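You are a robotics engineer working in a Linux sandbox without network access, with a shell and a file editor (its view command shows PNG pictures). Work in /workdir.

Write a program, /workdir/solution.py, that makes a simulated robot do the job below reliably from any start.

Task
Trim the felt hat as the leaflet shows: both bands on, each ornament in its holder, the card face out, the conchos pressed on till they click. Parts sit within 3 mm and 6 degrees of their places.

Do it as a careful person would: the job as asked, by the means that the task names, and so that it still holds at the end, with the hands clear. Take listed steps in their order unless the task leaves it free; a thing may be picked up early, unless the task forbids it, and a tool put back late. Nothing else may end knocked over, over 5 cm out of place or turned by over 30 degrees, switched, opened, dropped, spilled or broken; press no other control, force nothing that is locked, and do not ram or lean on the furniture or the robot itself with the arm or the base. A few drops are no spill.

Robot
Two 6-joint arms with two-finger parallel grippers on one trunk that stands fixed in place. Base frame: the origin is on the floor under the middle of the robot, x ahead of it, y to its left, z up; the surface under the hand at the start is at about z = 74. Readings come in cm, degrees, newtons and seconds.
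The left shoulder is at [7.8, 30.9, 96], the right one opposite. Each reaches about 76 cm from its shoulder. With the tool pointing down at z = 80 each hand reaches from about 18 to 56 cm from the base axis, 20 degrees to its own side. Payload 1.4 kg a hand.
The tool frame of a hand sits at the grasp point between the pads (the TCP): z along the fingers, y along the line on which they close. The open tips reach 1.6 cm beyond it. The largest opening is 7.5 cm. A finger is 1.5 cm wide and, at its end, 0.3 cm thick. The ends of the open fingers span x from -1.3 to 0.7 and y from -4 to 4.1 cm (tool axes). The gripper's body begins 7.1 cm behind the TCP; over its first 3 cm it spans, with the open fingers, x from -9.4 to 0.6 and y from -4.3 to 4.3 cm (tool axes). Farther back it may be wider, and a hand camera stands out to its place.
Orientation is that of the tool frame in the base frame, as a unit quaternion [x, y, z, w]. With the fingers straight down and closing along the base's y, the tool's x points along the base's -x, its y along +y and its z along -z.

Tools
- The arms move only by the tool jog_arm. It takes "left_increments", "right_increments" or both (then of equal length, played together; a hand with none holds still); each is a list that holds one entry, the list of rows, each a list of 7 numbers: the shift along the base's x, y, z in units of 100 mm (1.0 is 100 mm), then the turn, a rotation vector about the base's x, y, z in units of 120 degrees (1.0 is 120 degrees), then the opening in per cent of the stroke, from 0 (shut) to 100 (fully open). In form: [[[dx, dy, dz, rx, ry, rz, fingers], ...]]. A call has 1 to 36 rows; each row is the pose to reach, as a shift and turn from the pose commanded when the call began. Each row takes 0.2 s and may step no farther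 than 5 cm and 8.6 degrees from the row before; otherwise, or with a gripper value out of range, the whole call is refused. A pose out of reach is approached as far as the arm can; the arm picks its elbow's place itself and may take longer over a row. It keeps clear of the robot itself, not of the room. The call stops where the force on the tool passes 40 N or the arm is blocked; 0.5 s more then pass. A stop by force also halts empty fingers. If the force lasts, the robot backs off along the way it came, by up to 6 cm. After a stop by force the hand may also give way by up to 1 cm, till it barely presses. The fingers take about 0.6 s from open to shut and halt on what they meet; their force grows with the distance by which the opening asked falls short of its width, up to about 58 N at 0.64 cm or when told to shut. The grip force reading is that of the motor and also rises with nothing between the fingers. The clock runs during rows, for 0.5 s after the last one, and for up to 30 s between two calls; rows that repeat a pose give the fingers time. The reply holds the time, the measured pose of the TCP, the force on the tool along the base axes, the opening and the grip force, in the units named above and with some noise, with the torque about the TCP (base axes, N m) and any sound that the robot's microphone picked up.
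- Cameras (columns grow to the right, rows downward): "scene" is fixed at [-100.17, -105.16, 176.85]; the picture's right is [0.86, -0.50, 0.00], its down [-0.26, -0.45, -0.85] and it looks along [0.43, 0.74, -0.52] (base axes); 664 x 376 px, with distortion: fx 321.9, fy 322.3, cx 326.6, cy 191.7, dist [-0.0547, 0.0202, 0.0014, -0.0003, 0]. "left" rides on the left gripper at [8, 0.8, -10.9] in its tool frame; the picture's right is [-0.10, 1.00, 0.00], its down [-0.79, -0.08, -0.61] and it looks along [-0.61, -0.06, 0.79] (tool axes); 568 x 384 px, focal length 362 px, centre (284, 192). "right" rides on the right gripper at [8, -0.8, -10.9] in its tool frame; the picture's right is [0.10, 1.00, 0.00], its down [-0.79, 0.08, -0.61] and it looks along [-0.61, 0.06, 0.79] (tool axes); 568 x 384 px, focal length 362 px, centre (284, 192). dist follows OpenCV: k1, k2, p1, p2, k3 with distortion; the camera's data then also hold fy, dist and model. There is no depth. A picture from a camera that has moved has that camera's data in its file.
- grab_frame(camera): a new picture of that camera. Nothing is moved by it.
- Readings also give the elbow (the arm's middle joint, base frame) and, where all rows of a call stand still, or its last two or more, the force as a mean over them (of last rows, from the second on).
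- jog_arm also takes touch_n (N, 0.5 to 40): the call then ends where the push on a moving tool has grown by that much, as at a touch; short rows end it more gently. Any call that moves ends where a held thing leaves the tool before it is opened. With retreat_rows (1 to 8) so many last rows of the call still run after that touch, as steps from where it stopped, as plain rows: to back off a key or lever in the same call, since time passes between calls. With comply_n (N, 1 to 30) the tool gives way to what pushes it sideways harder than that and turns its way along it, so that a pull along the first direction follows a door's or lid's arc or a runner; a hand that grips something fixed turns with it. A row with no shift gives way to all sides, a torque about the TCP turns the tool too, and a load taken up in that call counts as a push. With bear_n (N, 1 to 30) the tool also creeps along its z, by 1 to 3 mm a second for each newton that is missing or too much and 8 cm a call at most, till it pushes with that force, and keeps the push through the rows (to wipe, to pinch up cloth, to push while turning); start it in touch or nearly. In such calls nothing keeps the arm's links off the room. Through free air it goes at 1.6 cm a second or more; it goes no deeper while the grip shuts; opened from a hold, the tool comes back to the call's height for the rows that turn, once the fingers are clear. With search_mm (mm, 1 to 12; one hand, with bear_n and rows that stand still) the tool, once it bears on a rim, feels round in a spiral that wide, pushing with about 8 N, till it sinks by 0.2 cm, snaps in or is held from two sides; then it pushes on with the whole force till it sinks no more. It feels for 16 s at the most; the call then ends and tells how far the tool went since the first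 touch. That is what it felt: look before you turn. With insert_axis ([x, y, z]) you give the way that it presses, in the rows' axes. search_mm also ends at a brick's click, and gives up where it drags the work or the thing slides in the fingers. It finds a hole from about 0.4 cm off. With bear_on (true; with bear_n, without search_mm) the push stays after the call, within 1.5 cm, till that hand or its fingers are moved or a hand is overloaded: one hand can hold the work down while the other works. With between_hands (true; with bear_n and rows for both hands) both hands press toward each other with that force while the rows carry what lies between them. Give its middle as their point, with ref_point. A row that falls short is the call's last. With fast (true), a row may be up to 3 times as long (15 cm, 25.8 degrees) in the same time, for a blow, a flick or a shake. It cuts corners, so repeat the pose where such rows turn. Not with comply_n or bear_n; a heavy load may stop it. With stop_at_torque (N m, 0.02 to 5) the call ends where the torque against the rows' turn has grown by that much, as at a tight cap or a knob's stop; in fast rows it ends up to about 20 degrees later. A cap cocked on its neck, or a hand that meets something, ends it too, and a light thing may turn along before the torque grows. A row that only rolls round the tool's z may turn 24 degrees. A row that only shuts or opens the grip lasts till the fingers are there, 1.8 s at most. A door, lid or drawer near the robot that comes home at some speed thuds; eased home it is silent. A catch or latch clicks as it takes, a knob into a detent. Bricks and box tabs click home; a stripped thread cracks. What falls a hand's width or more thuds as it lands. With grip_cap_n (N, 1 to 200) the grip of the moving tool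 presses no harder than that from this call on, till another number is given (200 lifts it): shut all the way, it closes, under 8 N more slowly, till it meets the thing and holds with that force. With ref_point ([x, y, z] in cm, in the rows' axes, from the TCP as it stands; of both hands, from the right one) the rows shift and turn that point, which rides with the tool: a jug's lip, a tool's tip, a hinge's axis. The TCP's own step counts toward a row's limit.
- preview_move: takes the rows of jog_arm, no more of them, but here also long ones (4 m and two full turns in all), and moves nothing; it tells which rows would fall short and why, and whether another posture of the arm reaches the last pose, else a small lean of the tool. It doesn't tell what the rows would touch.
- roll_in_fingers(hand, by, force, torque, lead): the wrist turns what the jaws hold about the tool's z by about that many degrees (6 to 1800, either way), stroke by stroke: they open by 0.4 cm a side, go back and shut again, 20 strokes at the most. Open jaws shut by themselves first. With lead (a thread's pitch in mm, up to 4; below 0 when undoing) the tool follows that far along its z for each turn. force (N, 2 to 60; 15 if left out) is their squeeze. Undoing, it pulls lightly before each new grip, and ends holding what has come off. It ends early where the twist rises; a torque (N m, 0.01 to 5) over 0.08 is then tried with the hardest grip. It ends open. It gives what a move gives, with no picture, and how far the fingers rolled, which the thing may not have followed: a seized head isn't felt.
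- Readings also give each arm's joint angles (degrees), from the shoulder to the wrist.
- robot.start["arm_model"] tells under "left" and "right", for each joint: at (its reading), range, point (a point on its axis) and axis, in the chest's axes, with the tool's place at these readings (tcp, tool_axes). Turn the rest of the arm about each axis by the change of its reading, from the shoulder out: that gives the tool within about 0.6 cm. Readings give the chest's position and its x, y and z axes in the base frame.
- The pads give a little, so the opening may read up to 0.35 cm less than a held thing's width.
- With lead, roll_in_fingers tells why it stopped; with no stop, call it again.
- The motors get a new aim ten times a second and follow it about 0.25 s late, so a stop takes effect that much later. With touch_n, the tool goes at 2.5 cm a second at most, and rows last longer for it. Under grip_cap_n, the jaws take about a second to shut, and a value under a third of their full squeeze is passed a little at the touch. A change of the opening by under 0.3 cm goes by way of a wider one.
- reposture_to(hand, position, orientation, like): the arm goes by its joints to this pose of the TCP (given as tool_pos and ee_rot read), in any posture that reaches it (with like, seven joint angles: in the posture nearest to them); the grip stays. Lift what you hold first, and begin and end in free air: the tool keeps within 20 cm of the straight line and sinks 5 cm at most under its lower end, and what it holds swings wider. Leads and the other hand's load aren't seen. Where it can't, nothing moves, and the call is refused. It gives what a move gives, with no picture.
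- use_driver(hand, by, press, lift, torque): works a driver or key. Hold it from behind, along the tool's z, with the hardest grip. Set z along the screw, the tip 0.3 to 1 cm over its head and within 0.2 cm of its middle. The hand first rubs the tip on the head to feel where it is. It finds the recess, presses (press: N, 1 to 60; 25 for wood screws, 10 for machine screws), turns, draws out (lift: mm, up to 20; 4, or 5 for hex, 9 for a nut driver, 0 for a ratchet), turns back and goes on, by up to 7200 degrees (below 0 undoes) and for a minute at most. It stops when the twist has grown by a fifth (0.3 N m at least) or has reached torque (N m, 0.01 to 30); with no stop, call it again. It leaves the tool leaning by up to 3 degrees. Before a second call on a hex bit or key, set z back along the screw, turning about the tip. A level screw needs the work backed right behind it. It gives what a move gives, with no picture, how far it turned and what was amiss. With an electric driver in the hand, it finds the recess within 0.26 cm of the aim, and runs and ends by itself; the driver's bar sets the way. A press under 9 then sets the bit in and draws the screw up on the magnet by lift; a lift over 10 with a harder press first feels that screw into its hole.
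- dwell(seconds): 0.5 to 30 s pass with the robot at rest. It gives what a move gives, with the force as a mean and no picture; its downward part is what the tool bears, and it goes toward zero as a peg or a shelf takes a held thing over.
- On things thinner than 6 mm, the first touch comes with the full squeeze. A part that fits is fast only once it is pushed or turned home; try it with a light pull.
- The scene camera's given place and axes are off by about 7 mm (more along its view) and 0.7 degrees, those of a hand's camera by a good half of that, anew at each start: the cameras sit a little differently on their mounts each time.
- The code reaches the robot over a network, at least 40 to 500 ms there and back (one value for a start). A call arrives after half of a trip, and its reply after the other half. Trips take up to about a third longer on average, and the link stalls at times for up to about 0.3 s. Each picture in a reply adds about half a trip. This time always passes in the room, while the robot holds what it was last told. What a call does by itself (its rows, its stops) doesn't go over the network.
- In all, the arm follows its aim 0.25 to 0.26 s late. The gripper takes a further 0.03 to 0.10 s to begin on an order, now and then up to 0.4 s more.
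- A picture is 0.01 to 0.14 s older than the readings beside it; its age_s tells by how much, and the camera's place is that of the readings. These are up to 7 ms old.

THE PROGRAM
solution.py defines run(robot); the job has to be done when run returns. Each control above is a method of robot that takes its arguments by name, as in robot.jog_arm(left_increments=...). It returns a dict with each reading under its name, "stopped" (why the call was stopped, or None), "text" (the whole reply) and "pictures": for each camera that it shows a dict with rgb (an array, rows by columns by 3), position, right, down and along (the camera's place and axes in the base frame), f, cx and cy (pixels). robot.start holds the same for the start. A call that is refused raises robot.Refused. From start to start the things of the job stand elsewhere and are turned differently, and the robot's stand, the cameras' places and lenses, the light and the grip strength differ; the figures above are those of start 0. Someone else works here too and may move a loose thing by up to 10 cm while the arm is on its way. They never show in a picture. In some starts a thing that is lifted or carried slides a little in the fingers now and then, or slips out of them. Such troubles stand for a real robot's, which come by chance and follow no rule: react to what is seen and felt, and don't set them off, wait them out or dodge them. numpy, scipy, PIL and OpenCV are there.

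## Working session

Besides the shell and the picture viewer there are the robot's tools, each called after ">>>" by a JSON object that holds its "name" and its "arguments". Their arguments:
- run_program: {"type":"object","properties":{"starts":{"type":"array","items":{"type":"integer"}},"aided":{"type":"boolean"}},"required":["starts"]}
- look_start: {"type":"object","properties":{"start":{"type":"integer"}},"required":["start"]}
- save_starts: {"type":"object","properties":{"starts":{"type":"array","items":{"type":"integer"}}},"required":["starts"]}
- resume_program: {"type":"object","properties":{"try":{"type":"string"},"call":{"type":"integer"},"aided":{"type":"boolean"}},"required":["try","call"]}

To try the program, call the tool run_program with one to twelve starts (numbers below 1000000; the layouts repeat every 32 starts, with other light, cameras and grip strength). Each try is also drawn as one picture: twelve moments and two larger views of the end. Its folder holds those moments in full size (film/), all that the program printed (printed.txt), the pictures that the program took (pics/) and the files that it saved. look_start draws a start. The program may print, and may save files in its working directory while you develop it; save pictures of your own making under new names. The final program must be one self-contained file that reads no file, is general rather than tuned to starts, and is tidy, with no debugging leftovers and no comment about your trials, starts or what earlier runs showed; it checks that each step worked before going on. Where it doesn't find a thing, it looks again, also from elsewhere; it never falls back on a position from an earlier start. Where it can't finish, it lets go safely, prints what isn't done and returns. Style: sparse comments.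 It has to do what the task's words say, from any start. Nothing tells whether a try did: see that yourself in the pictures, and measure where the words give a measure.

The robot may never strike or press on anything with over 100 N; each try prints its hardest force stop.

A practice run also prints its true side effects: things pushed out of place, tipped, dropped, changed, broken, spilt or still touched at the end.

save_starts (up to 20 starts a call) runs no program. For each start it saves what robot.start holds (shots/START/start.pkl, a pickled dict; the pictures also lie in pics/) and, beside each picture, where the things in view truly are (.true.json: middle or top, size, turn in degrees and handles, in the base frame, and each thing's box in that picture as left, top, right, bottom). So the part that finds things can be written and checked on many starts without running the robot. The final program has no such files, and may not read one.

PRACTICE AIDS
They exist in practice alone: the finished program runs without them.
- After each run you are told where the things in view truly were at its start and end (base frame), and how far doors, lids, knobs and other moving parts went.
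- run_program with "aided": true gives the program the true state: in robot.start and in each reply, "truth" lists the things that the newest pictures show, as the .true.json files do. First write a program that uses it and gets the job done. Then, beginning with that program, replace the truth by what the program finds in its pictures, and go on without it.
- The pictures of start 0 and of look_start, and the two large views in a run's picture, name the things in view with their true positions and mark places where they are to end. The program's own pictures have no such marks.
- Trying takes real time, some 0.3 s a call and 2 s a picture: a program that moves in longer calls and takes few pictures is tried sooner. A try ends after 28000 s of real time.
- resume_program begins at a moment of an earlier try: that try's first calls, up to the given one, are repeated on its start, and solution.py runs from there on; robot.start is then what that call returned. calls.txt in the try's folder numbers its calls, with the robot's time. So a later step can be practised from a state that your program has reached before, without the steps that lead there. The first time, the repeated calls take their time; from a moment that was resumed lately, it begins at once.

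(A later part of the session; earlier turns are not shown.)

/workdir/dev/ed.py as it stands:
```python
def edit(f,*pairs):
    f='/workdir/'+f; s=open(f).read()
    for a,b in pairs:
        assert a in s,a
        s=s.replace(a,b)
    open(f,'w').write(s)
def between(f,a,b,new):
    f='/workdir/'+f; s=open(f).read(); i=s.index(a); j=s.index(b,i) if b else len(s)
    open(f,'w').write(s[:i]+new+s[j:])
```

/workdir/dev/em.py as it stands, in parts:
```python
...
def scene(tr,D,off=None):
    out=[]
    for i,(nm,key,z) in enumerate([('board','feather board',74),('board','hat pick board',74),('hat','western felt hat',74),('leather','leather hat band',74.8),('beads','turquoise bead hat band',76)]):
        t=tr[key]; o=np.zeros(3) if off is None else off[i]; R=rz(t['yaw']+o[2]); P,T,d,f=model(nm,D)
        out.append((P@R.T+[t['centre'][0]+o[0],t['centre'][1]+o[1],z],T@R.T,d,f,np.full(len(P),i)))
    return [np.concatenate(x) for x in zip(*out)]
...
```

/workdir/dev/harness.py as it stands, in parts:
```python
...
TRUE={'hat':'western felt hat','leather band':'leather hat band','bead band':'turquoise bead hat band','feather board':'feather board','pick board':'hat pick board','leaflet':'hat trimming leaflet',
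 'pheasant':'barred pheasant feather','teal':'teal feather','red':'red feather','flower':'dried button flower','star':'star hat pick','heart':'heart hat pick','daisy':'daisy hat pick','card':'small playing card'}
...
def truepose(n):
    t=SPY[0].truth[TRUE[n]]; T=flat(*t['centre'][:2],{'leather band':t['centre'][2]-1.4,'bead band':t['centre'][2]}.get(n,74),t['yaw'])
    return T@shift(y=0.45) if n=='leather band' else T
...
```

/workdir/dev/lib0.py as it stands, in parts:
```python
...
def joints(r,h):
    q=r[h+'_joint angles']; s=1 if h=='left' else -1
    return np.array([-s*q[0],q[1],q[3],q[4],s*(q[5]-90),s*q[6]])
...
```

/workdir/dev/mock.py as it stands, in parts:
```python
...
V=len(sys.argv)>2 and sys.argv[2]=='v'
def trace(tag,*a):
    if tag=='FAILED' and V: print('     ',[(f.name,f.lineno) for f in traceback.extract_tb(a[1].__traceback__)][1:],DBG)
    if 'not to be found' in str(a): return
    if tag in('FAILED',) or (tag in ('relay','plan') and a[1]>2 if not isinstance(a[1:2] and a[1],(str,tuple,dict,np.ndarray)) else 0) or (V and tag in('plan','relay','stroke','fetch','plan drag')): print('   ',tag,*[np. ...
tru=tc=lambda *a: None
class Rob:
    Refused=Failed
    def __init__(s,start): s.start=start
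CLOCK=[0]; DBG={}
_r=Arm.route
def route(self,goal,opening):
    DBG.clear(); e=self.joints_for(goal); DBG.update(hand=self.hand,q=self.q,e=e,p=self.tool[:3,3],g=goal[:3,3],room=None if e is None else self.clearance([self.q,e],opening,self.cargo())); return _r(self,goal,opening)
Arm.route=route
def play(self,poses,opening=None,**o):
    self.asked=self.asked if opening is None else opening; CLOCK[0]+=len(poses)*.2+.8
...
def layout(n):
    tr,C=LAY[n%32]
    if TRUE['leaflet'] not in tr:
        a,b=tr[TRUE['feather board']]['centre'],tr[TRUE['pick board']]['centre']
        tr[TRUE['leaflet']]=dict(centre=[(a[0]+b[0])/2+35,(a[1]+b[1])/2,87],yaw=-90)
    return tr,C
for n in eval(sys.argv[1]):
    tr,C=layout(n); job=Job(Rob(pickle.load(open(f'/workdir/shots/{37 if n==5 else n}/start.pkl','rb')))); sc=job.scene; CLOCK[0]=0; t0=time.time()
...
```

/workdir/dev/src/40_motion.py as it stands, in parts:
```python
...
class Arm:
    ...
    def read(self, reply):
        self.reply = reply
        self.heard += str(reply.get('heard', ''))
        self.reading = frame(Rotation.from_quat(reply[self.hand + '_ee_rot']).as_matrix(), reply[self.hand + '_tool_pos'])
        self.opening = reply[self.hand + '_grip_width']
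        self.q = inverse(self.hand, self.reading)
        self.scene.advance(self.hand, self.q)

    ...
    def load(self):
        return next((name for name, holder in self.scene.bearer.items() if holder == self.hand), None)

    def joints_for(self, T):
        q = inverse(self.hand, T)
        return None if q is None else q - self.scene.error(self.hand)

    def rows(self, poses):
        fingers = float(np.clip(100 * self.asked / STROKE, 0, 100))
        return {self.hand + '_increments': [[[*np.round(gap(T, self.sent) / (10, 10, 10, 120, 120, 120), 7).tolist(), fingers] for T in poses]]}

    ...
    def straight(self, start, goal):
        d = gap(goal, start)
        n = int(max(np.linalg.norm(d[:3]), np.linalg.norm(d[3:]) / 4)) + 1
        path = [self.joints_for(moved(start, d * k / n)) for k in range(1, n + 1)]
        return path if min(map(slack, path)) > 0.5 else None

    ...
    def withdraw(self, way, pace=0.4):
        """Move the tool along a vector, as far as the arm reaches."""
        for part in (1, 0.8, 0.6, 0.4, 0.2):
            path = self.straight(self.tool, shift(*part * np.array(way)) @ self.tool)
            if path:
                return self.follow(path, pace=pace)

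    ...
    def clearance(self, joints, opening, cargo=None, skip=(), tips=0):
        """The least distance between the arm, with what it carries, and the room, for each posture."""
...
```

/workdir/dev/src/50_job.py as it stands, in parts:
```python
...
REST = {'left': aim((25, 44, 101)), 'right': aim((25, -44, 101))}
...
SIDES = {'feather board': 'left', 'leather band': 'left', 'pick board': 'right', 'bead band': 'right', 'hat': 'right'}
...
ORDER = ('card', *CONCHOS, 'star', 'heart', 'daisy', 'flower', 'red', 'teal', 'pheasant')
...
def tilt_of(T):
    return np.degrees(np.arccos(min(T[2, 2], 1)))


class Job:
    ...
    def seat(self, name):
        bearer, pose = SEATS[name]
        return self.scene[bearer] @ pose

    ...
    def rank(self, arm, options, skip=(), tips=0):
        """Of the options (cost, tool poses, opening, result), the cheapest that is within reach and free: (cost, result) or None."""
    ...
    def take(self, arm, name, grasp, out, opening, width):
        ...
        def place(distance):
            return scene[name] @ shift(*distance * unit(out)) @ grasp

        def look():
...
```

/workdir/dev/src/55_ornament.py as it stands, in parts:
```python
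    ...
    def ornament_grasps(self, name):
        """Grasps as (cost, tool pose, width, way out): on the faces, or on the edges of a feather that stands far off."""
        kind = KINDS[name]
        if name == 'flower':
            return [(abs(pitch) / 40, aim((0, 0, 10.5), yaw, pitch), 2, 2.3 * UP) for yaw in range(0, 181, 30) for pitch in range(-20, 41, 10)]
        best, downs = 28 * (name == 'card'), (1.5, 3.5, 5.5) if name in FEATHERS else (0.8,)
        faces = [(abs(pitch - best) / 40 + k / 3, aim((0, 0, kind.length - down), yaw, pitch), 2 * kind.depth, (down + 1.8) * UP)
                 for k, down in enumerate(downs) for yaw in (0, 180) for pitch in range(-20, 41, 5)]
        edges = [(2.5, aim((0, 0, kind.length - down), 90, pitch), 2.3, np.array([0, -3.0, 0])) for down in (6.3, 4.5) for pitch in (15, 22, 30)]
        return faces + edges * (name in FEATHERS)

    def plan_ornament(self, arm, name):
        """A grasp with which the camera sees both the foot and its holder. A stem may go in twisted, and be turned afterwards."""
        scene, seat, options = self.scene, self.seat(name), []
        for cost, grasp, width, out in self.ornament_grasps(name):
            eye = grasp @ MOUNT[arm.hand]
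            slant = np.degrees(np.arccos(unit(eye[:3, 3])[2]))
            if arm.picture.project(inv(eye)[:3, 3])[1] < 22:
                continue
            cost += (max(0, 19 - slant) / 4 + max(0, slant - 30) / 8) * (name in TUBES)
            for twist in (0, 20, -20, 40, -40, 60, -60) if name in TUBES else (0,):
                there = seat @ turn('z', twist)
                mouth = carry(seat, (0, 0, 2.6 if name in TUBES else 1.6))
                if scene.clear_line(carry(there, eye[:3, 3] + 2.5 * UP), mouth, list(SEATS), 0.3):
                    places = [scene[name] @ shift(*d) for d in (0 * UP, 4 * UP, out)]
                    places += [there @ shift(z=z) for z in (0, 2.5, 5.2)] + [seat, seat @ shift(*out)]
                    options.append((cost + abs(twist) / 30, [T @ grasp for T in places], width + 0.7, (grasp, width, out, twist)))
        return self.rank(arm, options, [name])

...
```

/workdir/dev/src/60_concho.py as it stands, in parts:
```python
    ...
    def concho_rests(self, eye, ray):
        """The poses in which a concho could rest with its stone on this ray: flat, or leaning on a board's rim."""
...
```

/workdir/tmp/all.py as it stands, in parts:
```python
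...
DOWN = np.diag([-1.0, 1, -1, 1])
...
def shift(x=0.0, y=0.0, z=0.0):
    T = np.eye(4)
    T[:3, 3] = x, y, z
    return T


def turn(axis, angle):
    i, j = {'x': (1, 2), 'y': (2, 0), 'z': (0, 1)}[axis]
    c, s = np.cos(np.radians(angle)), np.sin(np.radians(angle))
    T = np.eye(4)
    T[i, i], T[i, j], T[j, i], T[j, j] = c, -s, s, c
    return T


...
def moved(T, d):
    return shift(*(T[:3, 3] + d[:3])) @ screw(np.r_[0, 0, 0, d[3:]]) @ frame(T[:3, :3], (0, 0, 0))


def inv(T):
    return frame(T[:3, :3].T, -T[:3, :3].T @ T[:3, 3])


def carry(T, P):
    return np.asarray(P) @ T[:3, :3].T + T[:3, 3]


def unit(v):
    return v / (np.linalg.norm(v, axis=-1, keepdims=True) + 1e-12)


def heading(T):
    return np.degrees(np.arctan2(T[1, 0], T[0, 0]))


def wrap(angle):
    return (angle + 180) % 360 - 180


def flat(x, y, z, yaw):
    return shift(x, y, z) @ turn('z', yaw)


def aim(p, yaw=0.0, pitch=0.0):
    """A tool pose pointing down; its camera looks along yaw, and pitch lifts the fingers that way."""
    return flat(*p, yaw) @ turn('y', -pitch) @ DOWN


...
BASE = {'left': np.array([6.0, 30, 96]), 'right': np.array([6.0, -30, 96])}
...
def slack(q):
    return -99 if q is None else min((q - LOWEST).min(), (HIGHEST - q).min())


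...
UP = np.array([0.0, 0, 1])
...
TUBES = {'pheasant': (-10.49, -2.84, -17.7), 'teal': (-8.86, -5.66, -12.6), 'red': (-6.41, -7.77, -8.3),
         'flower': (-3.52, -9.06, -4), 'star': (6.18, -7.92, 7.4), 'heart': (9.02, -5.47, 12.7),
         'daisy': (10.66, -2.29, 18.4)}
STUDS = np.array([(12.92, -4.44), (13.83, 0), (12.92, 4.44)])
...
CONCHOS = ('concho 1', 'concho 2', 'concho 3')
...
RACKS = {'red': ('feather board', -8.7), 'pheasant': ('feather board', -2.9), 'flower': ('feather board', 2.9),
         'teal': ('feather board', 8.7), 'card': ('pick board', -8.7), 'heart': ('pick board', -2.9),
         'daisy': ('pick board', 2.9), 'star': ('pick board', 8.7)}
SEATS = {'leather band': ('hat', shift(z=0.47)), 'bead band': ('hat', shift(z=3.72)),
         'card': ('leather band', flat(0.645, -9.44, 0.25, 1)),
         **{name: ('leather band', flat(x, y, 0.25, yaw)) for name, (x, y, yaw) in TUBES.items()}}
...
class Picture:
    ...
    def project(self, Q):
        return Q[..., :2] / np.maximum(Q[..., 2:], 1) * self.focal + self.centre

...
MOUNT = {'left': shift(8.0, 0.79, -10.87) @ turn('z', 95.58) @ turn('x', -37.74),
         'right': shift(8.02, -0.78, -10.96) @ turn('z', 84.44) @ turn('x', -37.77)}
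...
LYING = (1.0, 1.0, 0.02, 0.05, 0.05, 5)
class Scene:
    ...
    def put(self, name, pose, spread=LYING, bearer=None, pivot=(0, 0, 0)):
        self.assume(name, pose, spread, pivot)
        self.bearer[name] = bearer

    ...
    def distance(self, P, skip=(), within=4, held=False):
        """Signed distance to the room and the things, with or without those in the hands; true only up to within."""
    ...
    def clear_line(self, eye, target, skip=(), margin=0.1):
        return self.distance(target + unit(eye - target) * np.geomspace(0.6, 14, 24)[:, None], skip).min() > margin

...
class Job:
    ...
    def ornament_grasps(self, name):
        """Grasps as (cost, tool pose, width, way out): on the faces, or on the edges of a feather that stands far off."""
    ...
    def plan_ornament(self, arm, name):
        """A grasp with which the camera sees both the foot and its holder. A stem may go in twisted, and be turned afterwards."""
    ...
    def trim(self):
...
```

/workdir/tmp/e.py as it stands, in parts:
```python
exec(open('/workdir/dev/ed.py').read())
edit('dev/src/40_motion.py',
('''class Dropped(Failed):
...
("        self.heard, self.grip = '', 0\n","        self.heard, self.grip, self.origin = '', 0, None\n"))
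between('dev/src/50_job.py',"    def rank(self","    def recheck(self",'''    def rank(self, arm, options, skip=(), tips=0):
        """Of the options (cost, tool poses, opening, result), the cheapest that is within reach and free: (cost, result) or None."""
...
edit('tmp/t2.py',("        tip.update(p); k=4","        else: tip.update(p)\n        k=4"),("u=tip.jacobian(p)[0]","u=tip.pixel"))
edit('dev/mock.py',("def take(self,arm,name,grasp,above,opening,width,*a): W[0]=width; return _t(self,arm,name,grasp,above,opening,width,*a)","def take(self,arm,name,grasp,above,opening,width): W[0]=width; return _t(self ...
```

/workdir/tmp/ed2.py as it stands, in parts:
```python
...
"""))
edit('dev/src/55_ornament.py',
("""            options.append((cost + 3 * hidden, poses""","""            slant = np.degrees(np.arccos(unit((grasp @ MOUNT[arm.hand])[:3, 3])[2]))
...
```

```bash
cd /workdir; python3 - <<'E'
s=open('dev/mock.py').read()
i=s.index("def trace(tag"); j=s.index("tru=tc=")
s=s[:i]+'''OUT=[]
def trace(tag,*a):
    if 'not to be found' in str(a): return
    if tag=='FAILED':
        m='FAILED %s: %s'%(a[0],a[1])+(' @'+'>'.join('%s:%d'%(f.name,f.lineno) for f in traceback.extract_tb(a[1].__traceback__)[1:]) if V else '')
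    elif tag=='plan' and a[0] in RACKS: m='%s %.1f'%(a[0],a[1])+('(y%.0f t%.0f z%.1f tw%d)'%a[2:6] if V or a[1]>3 else '')
    elif tag=='plan': m='%s %s %.1f'%(a[0][:4],a[1][0],min(a[-1]))
    elif tag=='fetch': m='c%s %s %.1f t%.0f'%(a[0][-1],a[2][0],a[1],a[3])
    elif tag=='relay': m='relay %.1f'%a[1]
    elif tag=='plan drag': m='DRAG c%s %s %.1f %s t%.0f'%(a[0][-1],a[1][0],min(a[2]),np.round(a[3][:2]),a[4])
    elif tag=='stroke': m='stroke %s %.0f'%(a[0][0],a[2])
    else: return
    if m not in OUT or tag!='FAILED': OUT.append(m)
'''+s[j:]
i=s.index("for n in eval(sys.argv[1])")
s=s[:i]+'''def make(n):
    tr,C=layout(n); job=Job(Rob(pickle.load(open(f'/workdir/shots/{37 if n==5 else n}/start.pkl','rb')))); sc=job.scene
    def survey():
        for m in ('hat','feather board','pick board','leather band','bead band'): sc.put(m,truepose(m,tr))
        if TRUE['leaflet'] in tr: sc.put('leaflet',truepose('leaflet',tr))
        for m,(b,x) in RACKS.items(): sc.put(m,shift(x,11.78,.8),LYING,b)
        for m,c in zip(CONCHOS,C):
            T=shift(*c['centre'][:2],c['foot_top_z'][0])
            if c['tilt']>5: T=job.concho_rests(np.array(c['centre'])+(0,0,20),np.array([0,0,-1.]))[-1]
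            sc.put(m,T)
    job.survey=survey; return job
def advance(job,upto):
    """the scene as it is before a step, without moving"""
    sc=job.scene; job.survey(); sc.put('hat',flat(*sc['hat'][:3,3],-90) if abs(heading(sc['hat'])+90)>9 else sc['hat'])
    for m in ('leather band','bead band')+ORDER:
        if m==upto: break
        if m in CONCHOS: sc.put(m,shift(*STUDS[CONCHOS.index(m)],0.6),LYING,'hat')
        else: sc.put(m,SEATS[m][1],LYING,SEATS[m][0])
        job.done.append(m)
    for h,a in job.arms.items(): a.q=a.joints_for(REST[h]); sc.joints[h]=a.q
if __name__=='__main__':
  for n in eval(sys.argv[1]):
    job=make(n); CLOCK[0]=0; t0=time.time(); OUT.clear()
    try: job.trim()
    except Exception: print(traceback.format_exc()[-700:])
    print(n,'clock %d cpu %d |'%(CLOCK[0],time.time()-t0),', '.join(OUT),flush=True)
'''
open('dev/mock.py','w').write(s)
E
cat > tmp/d1.py <<'E'
__name__='x'
import sys; sys.argv=['','[]']
exec(open('/workdir/dev/mock.py').read())
import collections
for n,name in ((1,'pheasant'),(25,'flower'),(1,'red'),(25,'star'),(0,'flower'),(0,'card')):
    job=make(n); advance(job,name); scene=job.scene; arm=job.arms[SIDES[RACKS[name][0]]]; seat=job.seat(name)
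    print(n,name,job.plan_ornament(arm,name) and job.plan_ornament(arm,name)[0])
    for cost,grasp,width,out in job.ornament_grasps(name):
        eye=grasp@MOUNT[arm.hand]; row=arm.picture.project(inv(eye)[:3,3])[1]
        slant=np.degrees(np.arccos(unit(eye[:3,3])[2]))
        if row<22: continue
        places=[scene[name]@shift(*d) for d in (0*UP,4*UP,out)]
        J=[arm.joints_for(T@grasp) for T in places]; rs=min(map(slack,J))
        if rs<2: continue
        rc=arm.clearance(J,width+.7,None,[name]).min()
        line='  y%4.0f t%3.0f z%4.1f sl%3.0f rack %3.0f %4.1f |'%(heading(grasp),tilt_of(grasp@DOWN),grasp[2,3],slant,rs,rc); any_=False
        for twist in (0,20,-20,40,-40,60,-60) if name in TUBES else (0,):
            there=seat@turn('z',twist); mouth=carry(seat,(0,0,2.6 if name in TUBES else 1.6))
            e=carry(there,eye[:3,3]+2.5*UP)
            m=scene.distance(mouth+unit(e-mouth)*np.geomspace(0.6,14,24)[:,None],list(SEATS)).min()
            P=[there@shift(z=z) for z in (0,2.5,5.2)]+[seat,seat@shift(*out)]
            J=[arm.joints_for(T@grasp) for T in P]; s=min(map(slack,J))
            if s>2:
                any_=True; line+=' tw%d v%.1f s%.0f c%.1f;'%(twist,m,s,arm.clearance(J,width+.7,None,[name]).min())
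        if any_ and (name!='flower' or 'tw0' in line): print(line[:150])
E
OMP_NUM_THREADS=1 timeout 500 python3 tmp/d1.py | cut -c1-150 | head -150
```

```text
1 pheasant None
  y -90 t 15 z 9.3 sl 31 rack  29  4.8 | tw0 v1.8 s28 c-0.5; tw20 v1.7 s25 c-0.5; tw-20 v1.9 s29 c-0.6; tw40 v1.6 s19 c-0.5; tw-40 v1.9 s28 c-0.7; tw6
  y -90 t 22 z 9.3 sl 35 rack  43  4.8 | tw0 v1.9 s31 c-0.7; tw20 v1.8 s31 c-0.7; tw-20 v1.9 s31 c-0.7; tw40 v1.6 s26 c-0.7; tw-40 v2.0 s31 c-0.7; tw6
  y -90 t 15 z11.1 sl 28 rack  25  6.6 | tw0 v1.8 s24 c-0.5; tw20 v1.7 s21 c-0.5; tw-20 v1.9 s25 c-0.5; tw40 v1.6 s15 c-0.5; tw-40 v1.9 s24 c-0.5; tw6
25 flower None
1 red 6.776330778600887
  y 180 t  5 z 9.7 sl 24 rack   3  0.5 | tw0 v1.7 s10 c-0.1; tw20 v1.7 s9 c-0.3; tw-20 v1.6 s10 c-0.3; tw40 v1.8 s9 c-0.1; tw-40 v1.4 s10 c-0.2; tw60 
  y 180 t  5 z 7.7 sl 27 rack   3 -0.1 | tw0 v1.7 s10 c-1.0; tw20 v1.8 s10 c-1.0; tw-20 v1.6 s10 c-1.0; tw40 v1.8 s10 c-1.0; tw-40 v1.4 s10 c-1.0; tw6
  y -90 t 15 z 6.9 sl 35 rack  33  0.5 | tw0 v1.9 s24 c-0.7; tw20 v1.9 s24 c-0.7; tw-20 v1.9 s24 c-0.7; tw40 v1.8 s21 c-0.7; tw-40 v1.9 s24 c-0.7; tw6
  y -90 t 22 z 6.9 sl 39 rack  47  0.6 | tw0 v1.9 s22 c-0.8; tw20 v1.9 s22 c-0.8; tw-20 v2.0 s22 c-0.8; tw40 v1.8 s22 c-0.8; tw-40 v1.9 s22 c-0.8; tw6
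  y -90 t 30 z 6.9 sl 45 rack  62  0.5 | tw0 v2.0 s20 c-0.5; tw20 v1.9 s20 c-1.1; tw-20 v2.0 s20 c-0.5; tw40 v1.8 s20 c-1.0; tw-40 v2.0 s20 c-0.6; tw6
  y -90 t 15 z 8.7 sl 32 rack  29  0.5 | tw0 v1.9 s24 c-0.5; tw20 v1.8 s24 c-0.5; tw-20 v1.9 s24 c-0.5; tw40 v1.7 s17 c-0.5; tw-40 v1.9 s24 c-0.5; tw6
  y -90 t 22 z 8.7 sl 36 rack  43  0.8 | tw0 v1.9 s22 c-0.5; tw20 v1.9 s22 c-0.6; tw-20 v1.9 s22 c-0.5; tw40 v1.8 s20 c-0.5; tw-40 v1.9 s22 c-0.5; tw6
25 star 6.616365940988949
  y 180 t 30 z 7.0 sl 45 rack  10  3.1 | tw0 v1.2 s8 c0.1; tw20 v1.6 s8 c0.1; tw40 v1.7 s8 c0.1; tw60 v1.9 s8 c0.1;
  y 180 t 35 z 7.0 sl 48 rack  18  1.8 | tw0 v1.2 s5 c-0.0; tw20 v1.6 s5 c-0.0; tw40 v1.7 s5 c-0.0; tw60 v1.9 s5 c-0.0;
  y  -0 t 20 z 7.0 sl 11 rack  14  0.7 | tw0 v1.6 s26 c-0.7; tw20 v1.6 s31 c-0.7; tw-20 v1.7 s16 c-2.0; tw40 v1.5 s13 c-0.7; tw-40 v1.7 s9 c-2.4; tw-6
  y  -0 t 15 z 7.0 sl 14 rack  13  1.0 | tw0 v1.6 s28 c-0.5; tw20 v1.6 s32 c-0.5; tw-20 v1.7 s20 c-1.5; tw40 v1.5 s11 c-0.5; tw-40 v1.7 s14 c-2.2; tw-
  y  -0 t 10 z 7.0 sl 17 rack  10  1.3 | tw0 v1.7 s30 c-0.2; tw20 v1.6 s30 c-0.2; tw-20 v1.7 s24 c-1.4; tw40 v1.5 s9 c-0.2; tw-40 v1.8 s20 c-2.0; tw-6
0 flower 5.8776561544309756
  y -30 t 10 z10.5 sl 15 rack   6 -1.0 | tw0 v1.6 s8 c0.6; tw-20 v1.7 s4 c0.5;
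  y -30 t  0 z10.5 sl 21 rack   9 -0.2 | tw0 v1.7 s5 c0.5;
0 card 4.5745135908491195
  y 180 t 20 z 5.2 sl 12 rack  13  0.3 | tw0 v1.4 s24 c0.0;
  y 180 t 15 z 5.2 sl 16 rack  17  0.4 | tw0 v1.4 s20 c0.0;
  y 180 t 10 z 5.2 sl 19 rack  20  0.7 | tw0 v1.4 s17 c0.0;
  y 180 t  5 z 5.2 sl 23 rack  23  0.8 | tw0 v1.4 s14 c0.0;
  y 180 t  0 z 5.2 sl 27 rack  25  1.0 | tw0 v1.4 s11 c0.0;
  y 180 t  5 z 5.2 sl 30 rack  27  1.3 | tw0 v1.4 s8 c0.0;
  y 180 t 10 z 5.2 sl 34 rack  29  1.5 | tw0 v1.4 s4 c-0.0;
  y  -0 t 20 z 5.2 sl 12 rack  26  1.5 | tw0 v1.3 s26 c-0.1;
  y  -0 t 15 z 5.2 sl 16 rack  25  1.5 | tw0 v1.3 s27 c-0.0;
  y  -0 t 10 z 5.2 sl 19 rack  23  1.5 | tw0 v1.3 s29 c-0.0;
  y  -0 t  5 z 5.2 sl 23 rack  21  1.6 | tw0 v1.3 s31 c0.0;
  y  -0 t  0 z 5.2 sl 27 rack  19  1.6 | tw0 v1.3 s34 c0.0;
  y  -0 t  5 z 5.2 sl 30 rack  17  1.5 | tw0 v1.3 s36 c0.0;
  y  -0 t 10 z 5.2 sl 34 rack  15  1.5 | tw0 v1.3 s38 c0.0;
  y  -0 t 15 z 5.2 sl 38 rack  13  1.5 | tw0 v1.3 s35 c0.0;
  y  -0 t 20 z 5.2 sl 42 rack  11  1.5 | tw0 v1.3 s34 c0.0;
  y  -0 t 25 z 5.2 sl 45 rack   8  1.5 | tw0 v1.3 s32 c0.1;
  y  -0 t 30 z 5.2 sl 49 rack   6  0.8 | tw0 v1.3 s30 c0.1;
  y  -0 t 35 z 5.2 sl 53 rack   2 -0.2 | tw0 v1.3 s29 c0.2;
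```

```bash
cd /workdir; cat > tmp/d2.py <<'E'
__name__='x'
import sys; L=eval(sys.argv[1]); sys.argv=['','[]']
exec(open('/workdir/dev/mock.py').read())
for n in L:
    line='%2d'%n
    for name in ('star','heart','daisy','flower','red','teal','pheasant'):
        job=make(n); advance(job,name); arm=job.arms[SIDES[RACKS[name][0]]]; p=job.plan_ornament(arm,name)
        line+=' | %s '%name[:2]+('%4.1f y%4.0f p%3.0f z%4.1f w%3d'%(p[0],wrap(heading(p[1][0])+180),np.degrees(np.arcsin(p[1][0][2,0])),p[1][0][2,3],p[1][3]) if p else '-'*24)
    print(line,flush=True)
E
export OMP_NUM_THREADS=1; timeout 500 python3 tmp/d2.py 'range(0,32,2)' > tmp/o1 & timeout 500 python3 tmp/d2.py 'range(1,32,2)' > tmp/o2; wait; sort -n tmp/o1 tmp/o2 | sed 's/  */ /g'; grep -h "plan " runs/028_start44/trace.txt | cut -c1-110
```

```text
 0 | st 3.7 y 0 p-15 z 7.0 w 0 | he 0.4 y 0 p 0 z 6.6 w 0 | da 0.9 y 0 p -5 z 6.9 w 20 | fl 5.9 y 150 p 0 z10.5 w 0 | re 0.7 y 0 p-15 z11.7 w 0 | te 3.4 y 0 p-15 z10.8 w 0 | ph 1.4 y 0 p-10 z12.1 w 0
 1 | st 1.7 y 0 p-10 z 7.0 w 0 | he 0.0 y 0 p 0 z 6.6 w 0 | da 0.8 y 0 p -5 z 6.9 w 20 | fl 0.6 y 60 p-10 z10.5 w 0 | re 6.8 y 0 p -5 z 9.7 w 0 | te 2.8 y-180 p 5 z10.8 w 0 | ph ------------------------
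 2 | st 0.0 y 0 p 0 z 7.0 w 0 | he 0.0 y 0 p 0 z 6.6 w 0 | da 0.1 y 0 p 5 z 6.9 w 0 | fl 0.2 y 30 p-10 z10.5 w 0 | re 0.1 y 0 p -5 z11.7 w 0 | te 0.4 y 0 p-10 z12.8 w 0 | ph 0.5 y 0 p-10 z14.1 w 0
 3 | st 1.5 y 0 p 0 z 7.0 w 0 | he 0.9 y 0 p 0 z 6.6 w 0 | da 0.1 y 0 p 5 z 6.9 w 0 | fl 0.1 y 120 p 0 z10.5 w 0 | re 0.8 y 0 p-15 z11.7 w 0 | te 0.2 y 0 p-10 z12.8 w 0 | ph 0.2 y 0 p-10 z14.1 w 0
 4 | st 0.3 y 0 p 5 z 7.0 w 0 | he 0.0 y 0 p 0 z 6.6 w 0 | da 0.1 y 0 p 5 z 6.9 w 0 | fl 0.0 y 60 p 0 z10.5 w 0 | re 0.0 y 0 p 0 z11.7 w 0 | te 0.1 y 0 p -5 z12.8 w 0 | ph 0.1 y 0 p -5 z14.1 w 0
 5 | st 0.5 y 0 p 0 z 7.0 w 0 | he 0.1 y 0 p 0 z 6.6 w 0 | da 0.1 y 0 p 5 z 6.9 w 0 | fl 0.0 y 60 p 0 z10.5 w 0 | re 0.0 y 0 p 0 z11.7 w 0 | te 0.1 y 0 p -5 z12.8 w 0 | ph 0.1 y 0 p -5 z14.1 w 0
 6 | st 1.1 y 0 p 0 z 7.0 w 0 | he 0.6 y 0 p 0 z 6.6 w 0 | da 0.1 y 0 p 5 z 6.9 w 0 | fl 0.3 y 120 p 0 z10.5 w 0 | re 0.5 y 0 p-15 z11.7 w 0 | te 0.2 y 0 p -5 z12.8 w 0 | ph 0.3 y 0 p-10 z14.1 w 0
 7 | st 0.8 y 0 p 5 z 7.0 w 0 | he 0.2 y 0 p 0 z 6.6 w 0 | da 0.1 y 0 p 5 z 6.9 w 0 | fl 0.0 y 60 p 0 z10.5 w 0 | re 0.0 y 0 p 0 z11.7 w 0 | te 0.1 y 0 p -5 z12.8 w 0 | ph 0.1 y 0 p -5 z14.1 w 0
 8 | st 0.5 y 0 p 5 z 7.0 w 0 | he 0.0 y 0 p 0 z 6.6 w 0 | da 0.1 y 0 p 5 z 6.9 w 0 | fl 0.0 y 60 p 0 z10.5 w 0 | re 0.0 y 0 p 0 z11.7 w 0 | te 0.1 y 0 p -5 z12.8 w 0 | ph 0.1 y 0 p -5 z14.1 w 0
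 9 | st 0.4 y 0 p 0 z 7.0 w 0 | he 0.0 y 0 p 0 z 6.6 w 0 | da 0.1 y 0 p 5 z 6.9 w 0 | fl 0.0 y 120 p 0 z10.5 w 0 | re 0.1 y 0 p -5 z11.7 w 0 | te 0.1 y 0 p -5 z12.8 w 0 | ph 0.2 y 0 p -5 z14.1 w 0
10 | st 0.8 y 0 p 0 z 7.0 w 0 | he 0.4 y 0 p 0 z 6.6 w 0 | da 0.1 y 0 p 5 z 6.9 w 0 | fl 0.0 y 90 p 0 z10.5 w 0 | re 0.1 y 0 p -5 z11.7 w 0 | te 0.1 y 0 p -5 z12.8 w 0 | ph 0.1 y 0 p -5 z14.1 w 0
11 | st 2.6 y 0 p 5 z 7.0 w 0 | he 0.6 y 0 p 0 z 6.6 w 0 | da 0.1 y 0 p 5 z 6.9 w 0 | fl 0.0 y 60 p 0 z10.5 w 0 | re 0.1 y 0 p -5 z11.7 w 0 | te 0.1 y 0 p -5 z12.8 w 0 | ph 0.1 y 0 p -5 z14.1 w 0
12 | st 2.9 y 0 p-15 z 7.0 w 0 | he 0.0 y 0 p 0 z 6.6 w 0 | da 1.2 y 0 p -5 z 6.9 w 20 | fl 0.5 y 60 p-10 z10.5 w 0 | re 1.5 y 0 p-10 z11.7 w 0 | te 1.5 y 0 p-10 z12.8 w 0 | ph 1.8 y-180 p 0 z12.1 w 0
13 | st 1.0 y 0 p -5 z 7.0 w 0 | he 0.0 y 0 p 0 z 6.6 w 0 | da 0.3 y 0 p 5 z 6.9 w 0 | fl 0.2 y 30 p-10 z10.5 w 0 | re 0.5 y 0 p 0 z11.7 w 0 | te 0.6 y-180 p 0 z10.8 w 0 | ph 1.2 y 0 p 0 z12.1 w 0
14 | st 1.6 y 0 p 5 z 7.0 w 0 | he 0.9 y 0 p 0 z 6.6 w 0 | da 0.2 y 0 p 5 z 6.9 w 0 | fl 0.0 y 90 p 0 z10.5 w 0 | re 0.4 y 0 p-10 z11.7 w 0 | te 0.1 y 0 p -5 z12.8 w 0 | ph 0.1 y 0 p -5 z14.1 w 0
15 | st 1.1 y 0 p-10 z 7.0 w 0 | he 0.0 y 0 p 0 z 6.6 w 0 | da 0.5 y 0 p 5 z 6.9 w 0 | fl 1.2 y 30 p-10 z10.5 w 0 | re 0.4 y 0 p-15 z11.7 w 0 | te 1.4 y 0 p-10 z12.8 w 0 | ph 1.4 y-180 p 0 z12.1 w 0
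16 | st 1.6 y 0 p 5 z 7.0 w 0 | he 0.0 y 0 p 0 z 6.6 w 0 | da 0.1 y 0 p 5 z 6.9 w 0 | fl 0.0 y 60 p 0 z10.5 w 0 | re 0.0 y 0 p 0 z11.7 w 0 | te 0.1 y 0 p -5 z12.8 w 0 | ph 0.1 y 0 p -5 z14.1 w 0
17 | st 0.5 y 0 p 5 z 7.0 w 0 | he 0.0 y 0 p 0 z 6.6 w 0 | da 0.1 y 0 p 5 z 6.9 w 0 | fl 0.0 y 120 p 0 z10.5 w 0 | re 0.0 y 0 p 0 z11.7 w 0 | te 0.1 y 0 p -5 z12.8 w 0 | ph 0.1 y 0 p -5 z14.1 w 0
18 | st 2.9 y 0 p-15 z 7.0 w 0 | he 0.0 y 0 p 0 z 6.6 w 0 | da 0.8 y 0 p -5 z 6.9 w 20 | fl ------------------------ | re 2.7 y 0 p-15 z11.7 w 20 | te 2.1 y 0 p-15 z10.8 w 0 | ph 3.4 y 0 p-20 z10.1 w 0
19 | st 0.0 y 0 p 0 z 7.0 w 0 | he 0.0 y 0 p 0 z 6.6 w 0 | da 0.1 y 0 p 5 z 6.9 w 0 | fl 0.2 y 30 p-10 z10.5 w 0 | re 0.1 y 0 p -5 z11.7 w 0 | te 0.4 y 0 p-10 z12.8 w 0 | ph 0.5 y 0 p-10 z14.1 w 0
20 | st 9.0 y 0 p-35 z 7.0 w 0 | he 3.8 y 0 p-15 z 6.6 w 0 | da 7.9 y 0 p-25 z 6.9 w 20 | fl ------------------------ | re 5.8 y 0 p-30 z 7.7 w 0 | te ------------------------ | ph 4.1 y-180 p 10 z12.1 w 0
21 | st 3.5 y 0 p-15 z 7.0 w 0 | he 0.0 y 0 p 0 z 6.6 w 0 | da 1.6 y 0 p -5 z 6.9 w 20 | fl 0.2 y 30 p-10 z10.5 w 0 | re 0.6 y 0 p -5 z11.7 w 0 | te 1.7 y-180 p 0 z10.8 w 0 | ph 1.4 y-180 p 0 z12.1 w 0
22 | st 6.6 y 0 p-30 z 7.0 w 0 | he 1.7 y 0 p -5 z 6.6 w 0 | da 5.2 y 0 p-20 z 6.9 w 20 | fl ------------------------ | re 1.9 y 0 p-15 z11.7 w 20 | te 3.1 y-180 p 5 z10.8 w 0 | ph 2.9 y-180 p 15 z12.1 w 0
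23 | st 0.4 y 0 p -5 z 7.0 w 0 | he 0.0 y 0 p 0 z 6.6 w 0 | da 0.1 y 0 p 5 z 6.9 w 0 | fl 0.3 y 60 p-10 z10.5 w 0 | re 0.2 y 0 p-10 z11.7 w 0 | te 1.4 y 0 p-10 z12.8 w 0 | ph 0.7 y 0 p-10 z12.1 w 0
24 | st 5.9 y 0 p-30 z 7.0 w 0 | he 0.9 y 0 p -5 z 6.6 w 0 | da 4.6 y 0 p-15 z 6.9 w 20 | fl ------------------------ | re 5.8 y 0 p-30 z 7.7 w 0 | te 3.4 y-180 p 10 z10.8 w 0 | ph 5.9 y-180 p 20 z12.1 w 0
25 | st 6.6 y-180 p 10 z 7.0 w 0 | he 2.0 y 0 p -5 z 6.6 w 0 | da 5.4 y 0 p-20 z 6.9 w 20 | fl ------------------------ | re 1.8 y 0 p-15 z11.7 w 0 | te 2.5 y-180 p 5 z10.8 w 0 | ph 2.9 y-180 p 10 z12.1 w 0
26 | st 4.9 y 0 p-25 z 7.0 w 0 | he 0.3 y 0 p 0 z 6.6 w 0 | da 2.7 y 0 p-10 z 6.9 w 20 | fl ------------------------ | re 1.9 y 0 p-15 z11.7 w 20 | te 2.8 y-180 p 5 z10.8 w 0 | ph 2.9 y-180 p 15 z12.1 w 0
27 | st 2.9 y 0 p-15 z 7.0 w 0 | he 0.0 y 0 p 0 z 6.6 w 0 | da 0.9 y 0 p -5 z 6.9 w 20 | fl ------------------------ | re 3.7 y 0 p-20 z 9.7 w 0 | te 3.0 y 0 p-15 z10.8 w 0 | ph 2.8 y-180 p 5 z10.1 w 0
28 | st 1.1 y 0 p 0 z 7.0 w 0 | he 0.6 y 0 p 0 z 6.6 w 0 | da 0.1 y 0 p 5 z 6.9 w 0 | fl 0.3 y 120 p 0 z10.5 w 0 | re 0.5 y 0 p-15 z11.7 w 0 | te 0.2 y 0 p -5 z12.8 w 0 | ph 0.3 y 0 p-10 z14.1 w 0
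29 | st 1.9 y-180 p-10 z 7.0 w 0 | he 0.5 y 0 p 5 z 6.6 w 0 | da 0.1 y 0 p 5 z 6.9 w 0 | fl 0.0 y 60 p 0 z10.5 w 0 | re 0.0 y 0 p 0 z11.7 w 0 | te 0.1 y-180 p 0 z12.8 w 0 | ph 0.1 y 0 p -5 z14.1 w 0
30 | st 0.0 y 0 p 0 z 7.0 w 0 | he 0.0 y 0 p 0 z 6.6 w 0 | da 0.1 y 0 p 5 z 6.9 w 0 | fl 0.2 y 30 p-10 z10.5 w 0 | re 0.2 y 0 p-10 z11.7 w 0 | te 0.3 y 0 p-10 z12.8 w 0 | ph 0.6 y 0 p-10 z12.1 w 0
31 | st 1.2 y 0 p 0 z 7.0 w 0 | he 0.8 y 0 p 0 z 6.6 w 0 | da 0.1 y 0 p 5 z 6.9 w 0 | fl 0.0 y 90 p 0 z10.5 w 0 | re 0.4 y 0 p-10 z11.7 w 0 | te 0.1 y 0 p -5 z12.8 w 0 | ph 0.1 y 0 p -5 z14.1 w 0
[28 156s] plan leather band left [-5.91  6.6   3.01] -151.68 32.50 (0.90 1.07) | ((37.10 25.50 76.20) -98.00 0
[37 179s] plan leather band left [-9.63  0.95  3.03] -99.13 20.85 (0.72 1.87) | ((39.80 25.20 76.20) -98.00 0 
[71 265s] plan bead band right [-9.44 -2.76  0.88] 110.64 5.00 (0.76) | ((37.70 -39.60 76.00) -91.00 0 (75.60 
[104 319s] plan card 2.28 -0.00 30.00 | [22.31  5.76  3.3 ] -2.00 2 74.80
[411 801s] plan star 1.35 180.00 15.00 | [39.43  2.91  4.2 ] -5.00 3 74.70
[451 863s] plan heart 0.42 180.00 5.00 | [27.89  4.4   4.  ] -4.00 4 74.70
[491 923s] plan daisy 0.77 180.00 5.00 | [33.68  4.09  4.1 ] -4.00 4 74.70
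[530 985s] plan flower 0.50 -120.00 10.00 | [-29.64   5.21   5.8 ] -11.00 1 74.80
[577 1063s] plan red 0.59 180.00 10.00 | [-41.04   7.51   6.9 ] -11.00 2 74.80
[615 1132s] plan teal 2.76 -0.00 5.00 | [-24.19   4.12   7.5 ] -24.00 3 74.80
[656 1199s] plan pheasant 2.76 -0.00 0.00 | [-35.19   6.4    8.1 ] -11.00 2 74.80
```

```bash
cd /workdir; grep -hE "plan |DONE|FAILED|peck" runs/028_start57/trace.txt | cut -c1-120 | sed -n '1,200p' | grep -v "daisy" | tail -42; python3 - <<'E'
import json,glob
for t in json.load(open(glob.glob('/workdir/shots/0/pics/*left.true.json')[0])):
    if 'flower' in t['name'] or 'teal' in t['name']: print(t)
E
```

```text
[26 122s] DONE survey
[28 156s] DONE hat | ((47.60 -13.10 79.60) -90.00 0 (74.00 85.20))
[30 156s] plan leather band right [9.63 0.95 3.03] -80.87 20.85 (1.67 0.73) | ((37.80 20.30 76.20) -91.00 0 (74.80 77.60
[67 226s] DONE leather band | ((47.10 -12.90 75.90) -89.00 0 (74.50 77.30))
[67 226s] plan bead band right [9.44 2.76 0.88] -69.36 5.00 (0.76) | ((38.30 -45.20 76.00) -94.00 0 (75.60 76.40))
[101 289s] DONE bead band | ((47.50 -13.20 77.70) -90.00 0 (77.30 78.10))
[103 295s] plan card 3.75 -0.00 30.00 | [24.73  7.02  3.3 ] -5.00 2 74.80
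[183 423s] FAILED card the card is not seated | [-0.76 -9.34  3.8 ] 0.00 35 74.80
[184 428s] FAILED card the card is lost | [-0.76 -9.34  3.8 ] 0.00 35 74.80
[207 496s] FAILED concho 1 a concho is out of reach
[212 513s] FAILED concho 1 a concho is out of reach
[217 530s] FAILED concho 1 a concho is out of reach
[222 547s] FAILED concho 1 a concho is out of reach
[235 575s] FAILED concho 2 the concho 2 is not where it was
[243 591s] FAILED concho 2 a concho is not where it was
[346 768s] DONE concho 2
[396 843s] DONE concho 3
[399 852s] plan star 5.51 180.00 30.00 | [41.81  5.62  4.2 ] -5.00 4 74.70
[431 905s] peck star (0 0) [ 0.11 -0.07  1.9  -1.64 -0.91 -0.39] | [ 5.97 -7.86  6.  ] 6.00 3 76.60
[441 919s] DONE star | [ 5.97 -8.06  4.2 ] 5.00 5 74.70
[443 926s] plan heart 4.53 180.00 10.00 | [30.22  6.42  4.  ] -5.00 4 74.70
[473 975s] peck heart (0 0) [-0.05  0.43  2.54  0.45 -0.46  0.7 ] | [ 8.62 -5.1   6.4 ] 14.00 1 77.20
[482 985s] peck heart (0 0) [ 0.07 -0.07  1.49 -1.01  0.27  0.27] | [ 8.91 -5.41  5.3 ] 13.00 1 76.10
[491 998s] DONE heart | [ 8.71 -5.4   4.  ] 15.00 4 74.70Traceback (most recent call last):
  File "<stdin>", line 3, in <module>
TypeError: string indices must be integers, not 'str'
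```

```bash
cd /workdir; grep -hE "plan |DONE|FAILED" runs/028_start57/trace.txt | cut -c1-120 | tail -14; python3 - <<'E'
import json,glob
j=json.load(open(glob.glob('/workdir/shots/0/pics/*left.true.json')[0]))
print(j.keys())
for k,v in j.items():
    if isinstance(v,list):
        for t in v:
            if 'flower' in t['name'] or 'teal' in t['name']: print(t)
    else: print(k,v)
E
for s in 2 3 44 49 38 41 57 32; do grep -h "DONE flower" runs/028_start$s/trace.txt; done
```

```text
[222 547s] FAILED concho 1 a concho is out of reach
[235 575s] FAILED concho 2 the concho 2 is not where it was
[243 591s] FAILED concho 2 a concho is not where it was
[346 768s] DONE concho 2
[396 843s] DONE concho 3
[399 852s] plan star 5.51 180.00 30.00 | [41.81  5.62  4.2 ] -5.00 4 74.70
[441 919s] DONE star | [ 5.97 -8.06  4.2 ] 5.00 5 74.70
[443 926s] plan heart 4.53 180.00 10.00 | [30.22  6.42  4.  ] -5.00 4 74.70
[491 998s] DONE heart | [ 8.71 -5.4   4.  ] 15.00 4 74.70
[493 1005s] plan daisy 8.57 180.00 25.00 | [36.02  5.92  4.1 ] -5.00 4 74.70
[540 1073s] FAILED daisy the daisy sticks in its holder | [10.27 -2.43  6.5 ] 18.00 2 77.20
[604 1146s] FAILED daisy the daisy sticks in its holder | [10.18 -1.93  6.5 ] 18.00 3 77.10
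[634 1182s] FAILED daisy the daisy sticks in its holder | [10.28 -1.93  6.5 ] 18.00 2 77.20
[664 1218s] FAILED daisy the daisy sticks in its holder | [10.27 -2.03  6.5 ] 18.00 2 77.20
dict_keys(['time_s', 'things'])
time_s 0.0
{'name': 'teal feather', 'centre': [49.4, 4.2, 82.0], 'size': [2.5, 0.4, 14.3], 'yaw': -90.0, 'tilt': 1, 'foot_top_z': [74.8, 89.1], 'box': [0, 234, 11, 257]}
{'name': 'dried button flower', 'centre': [49.2, 10.0, 80.3], 'size': [2.1, 2.1, 11.0], 'yaw': -90.0, 'tilt': 1, 'foot_top_z': [74.8, 85.9], 'box': [5, 230, 52, 285]}
[553 1105s] DONE flower | [-3.45 -8.98  5.8 ] -5.00 2 74.80
[516 923s] DONE flower | [-3.35 -8.99  5.8 ] -6.00 5 74.70
[575 1054s] DONE flower | [-3.34 -8.79  5.8 ] -6.00 5 74.70
[551 987s] DONE flower | [-3.45 -9.01  5.8 ] -4.00 3 74.80
[529 897s] DONE flower | [-3.51 -9.13  5.8 ] -5.00 4 74.70
[880 2059s] DONE flower | [-3.41 -9.06  5.8 ] -5.00 4 74.70
```

```bash
cd /workdir; python3 - <<'E'
exec(open('dev/ed.py').read())
edit('dev/src/40_motion.py',('''    def rows(self, poses):''','''    def eased(self, T):
        """A pose in free air, with the wrist leant toward the shoulder if it is too far off otherwise."""
        axis = np.cross(unit((T[:3, 3] - BASE[self.hand]) * (1, 1, 0)), UP)
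        leant = (moved(T, np.r_[0, 0, 0, angle * axis]) for angle in (0, 4, 8, 12))
        return next((pose for pose in leant if (q := self.joints_for(pose)) is not None and slack(q) > 4 and q[2] > 35), T)

    def rows(self, poses):'''),
('''            path = self.straight(self.tool, shift(*part * np.array(way)) @ self.tool)
''','''            goal = shift(*part * np.array(way)) @ self.tool
            path = self.straight(self.tool, goal if self.load else self.eased(goal))
'''))
edit('dev/src/50_job.py',('''            return scene[name] @ shift(*distance * unit(out)) @ grasp
''','''            T = scene[name] @ shift(*distance * unit(out)) @ grasp
            return arm.eased(T) if distance > 1 else T
'''))
between('dev/src/55_ornament.py',"        if name == 'flower':","        best, downs",'''        if name == 'flower':
            poses = [(abs(pitch) / 40 + abs(roll) / 15, aim((0, 0, 10), yaw, pitch) @ turn('x', roll) @ shift(z=-0.5))
                     for yaw in range(0, 181, 30) for pitch in (-10, 0, 8, 16) for roll in (0, 12, -12, 24, -24)]
            return [(cost, grasp, 2, -2.3 * grasp[:3, 2]) for cost, grasp in poses]
''')
between('dev/src/55_ornament.py',"            for twist in (0, 20","        return self.rank(arm, options, [name])",'''            taking = [scene[name] @ grasp, scene[name] @ shift(z=3.6) @ grasp, arm.eased(scene[name] @ shift(*out) @ grasp)]
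            leaving = [seat @ grasp, arm.eased(seat @ shift(*out) @ grasp)]
            if min(slack(arm.joints_for(T)) for T in taking + leaving) < 2:
                continue
            for twist in (0, 20, -20, 40, -40, 60, -60) if name in TUBES else (0,):
                there = seat @ turn('z', twist)
                mouth = carry(seat, (0, 0, 2.6 if name in TUBES else 1.6))
                if scene.clear_line(carry(there, eye[:3, 3] + 2.5 * UP), mouth, list(SEATS), 0.3):
                    poses = [*taking, *(there @ shift(z=z) @ grasp for z in (0, 2.5, 5.2)), *leaving]
                    options.append((cost + abs(twist) / 30, poses, width + 0.7, (grasp, width, out, twist)))
''')
E
sed -i "s/'%4.1f y%4.0f p%3.0f z%4.1f w%3d'%(p\[0\],wrap(heading(p\[1\]\[0\])+180),np.degrees(np.arcsin(p\[1\]\[0\]\[2,0\])),/'%4.1f y%4.0f p%3.0f r%3.0f z%4.1f w%3d'%(p[0],wrap(heading(p[1][0])+180),-np.degrees(np.arcsin(p[1][0][2,0])),np.degrees(np.arcsin(p[1][0][2,1])),/" tmp/d2.py
export OMP_NUM_THREADS=1; time (timeout 500 python3 tmp/d2.py '0,1,12,18,20,21' > tmp/o1 & timeout 500 python3 tmp/d2.py '22,24,25,26,27' > tmp/o2; wait); sort -n tmp/o1 tmp/o2 | sed 's/  */ /g;s/ r -\?0//g;s/ w 0//g'
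```

```text
 0 | st 3.6 y 0 p 15 z 7.0 | he 0.4 y 0 p -0 z 6.6 | da 0.9 y 0 p 5 z 6.9 w 20 | fl 1.2 y 30 p 16 z10.5 | re 0.7 y 0 p 15 z11.7 | te 2.0 y 0 p 15 z10.8 | ph 1.4 y 0 p 10 z12.1
 1 | st 1.5 y 0 p 10 z 7.0 | he 0.0 y 0 p -0 z 6.6 | da 0.7 y 0 p -0 z 6.9 w 20 | fl 0.4 y 30 p 16 z10.5 | re 3.2 y 0 p -0 z11.7 w-20 | te 1.9 y-180 p -0 z10.8 | ph 1.8 y-180 p -0 z10.1
12 | st 2.7 y 0 p 15 z 7.0 | he 0.0 y 0 p -0 z 6.6 | da 1.0 y 0 p 5 z 6.9 w 20 | fl 0.4 y 30 p 16 z10.5 | re 1.3 y 0 p 10 z11.7 | te 1.2 y 0 p 10 z12.8 | ph 1.2 y-180 p -0 z12.1
18 | st 2.9 y 0 p 15 z 7.0 | he 0.0 y 0 p -0 z 6.6 | da 0.8 y 0 p 5 z 6.9 w 20 | fl 2.4 y 0 p 16 r 12 z10.5 | re 2.7 y 0 p 15 z11.7 w 20 | te 2.1 y 0 p 15 z10.8 | ph 3.4 y 0 p 20 z10.1
20 | st 8.6 y 0 p 35 z 7.0 | he 3.6 y 0 p 15 z 6.6 | da 7.5 y 0 p 25 z 6.9 w 20 | fl 3.8 y 0 p 16 r 23 z10.4 | re 5.8 y 0 p 30 z 7.7 | te ------------------------ | ph 4.1 y-180 p-10 z12.1
21 | st 3.4 y 0 p 15 z 7.0 | he 0.0 y 0 p -0 z 6.6 | da 1.4 y 0 p 5 z 6.9 w 20 | fl 0.2 y 120 p 8 z10.5 | re 0.4 y 0 p 5 z11.7 | te 1.7 y-180 p -0 z12.8 | ph 1.4 y-180 p -0 z12.1
22 | st 6.5 y 0 p 30 z 7.0 | he 1.5 y 0 p 5 z 6.6 | da 5.1 y 0 p 20 z 6.9 w 20 | fl 1.2 y 0 p 16 r 12 z10.5 | re 1.8 y 0 p 15 z11.7 w 20 | te 2.7 y-180 p -5 z10.8 | ph 2.1 y-180 p -5 z10.1
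24 | st 5.9 y 0 p 30 z 7.0 | he 0.7 y 0 p 5 z 6.6 | da 4.3 y 0 p 15 z 6.9 w 20 | fl 1.7 y 0 p 16 r 12 z10.5 | re 5.8 y 0 p 30 z 7.7 | te 3.4 y-180 p-10 z10.8 | ph 4.3 y-180 p-20 z10.1
25 | st 6.4 y-180 p-10 z 7.0 | he 1.8 y 0 p 5 z 6.6 | da 5.2 y 0 p 20 z 6.9 w 20 | fl 0.7 y 30 p 16 z10.5 | re 1.6 y 0 p 15 z11.7 | te 2.5 y-180 p -5 z10.8 | ph 2.2 y-180 p -5 z10.1
26 | st 4.8 y 0 p 25 z 7.0 | he 0.1 y 0 p -0 z 6.6 | da 2.5 y 0 p 10 z 6.9 w 20 | fl 1.2 y 0 p 16 r 12 z10.5 | re 1.8 y 0 p 15 z11.7 w 20 | te 2.8 y-180 p -5 z10.8 | ph 2.1 y-180 p -5 z10.1
27 | st 2.9 y 0 p 15 z 7.0 | he 0.0 y 0 p -0 z 6.6 | da 0.8 y 0 p 5 z 6.9 w 20 | fl 2.1 y 0 p 16 r 12 z10.5 | re 3.7 y 0 p 20 z 9.7 | te 2.6 y 0 p 15 z10.8 w 20 | ph 2.8 y-180 p -5 z10.1
real	0m20.719s
user	0m37.532s
sys	0m0.507s
```

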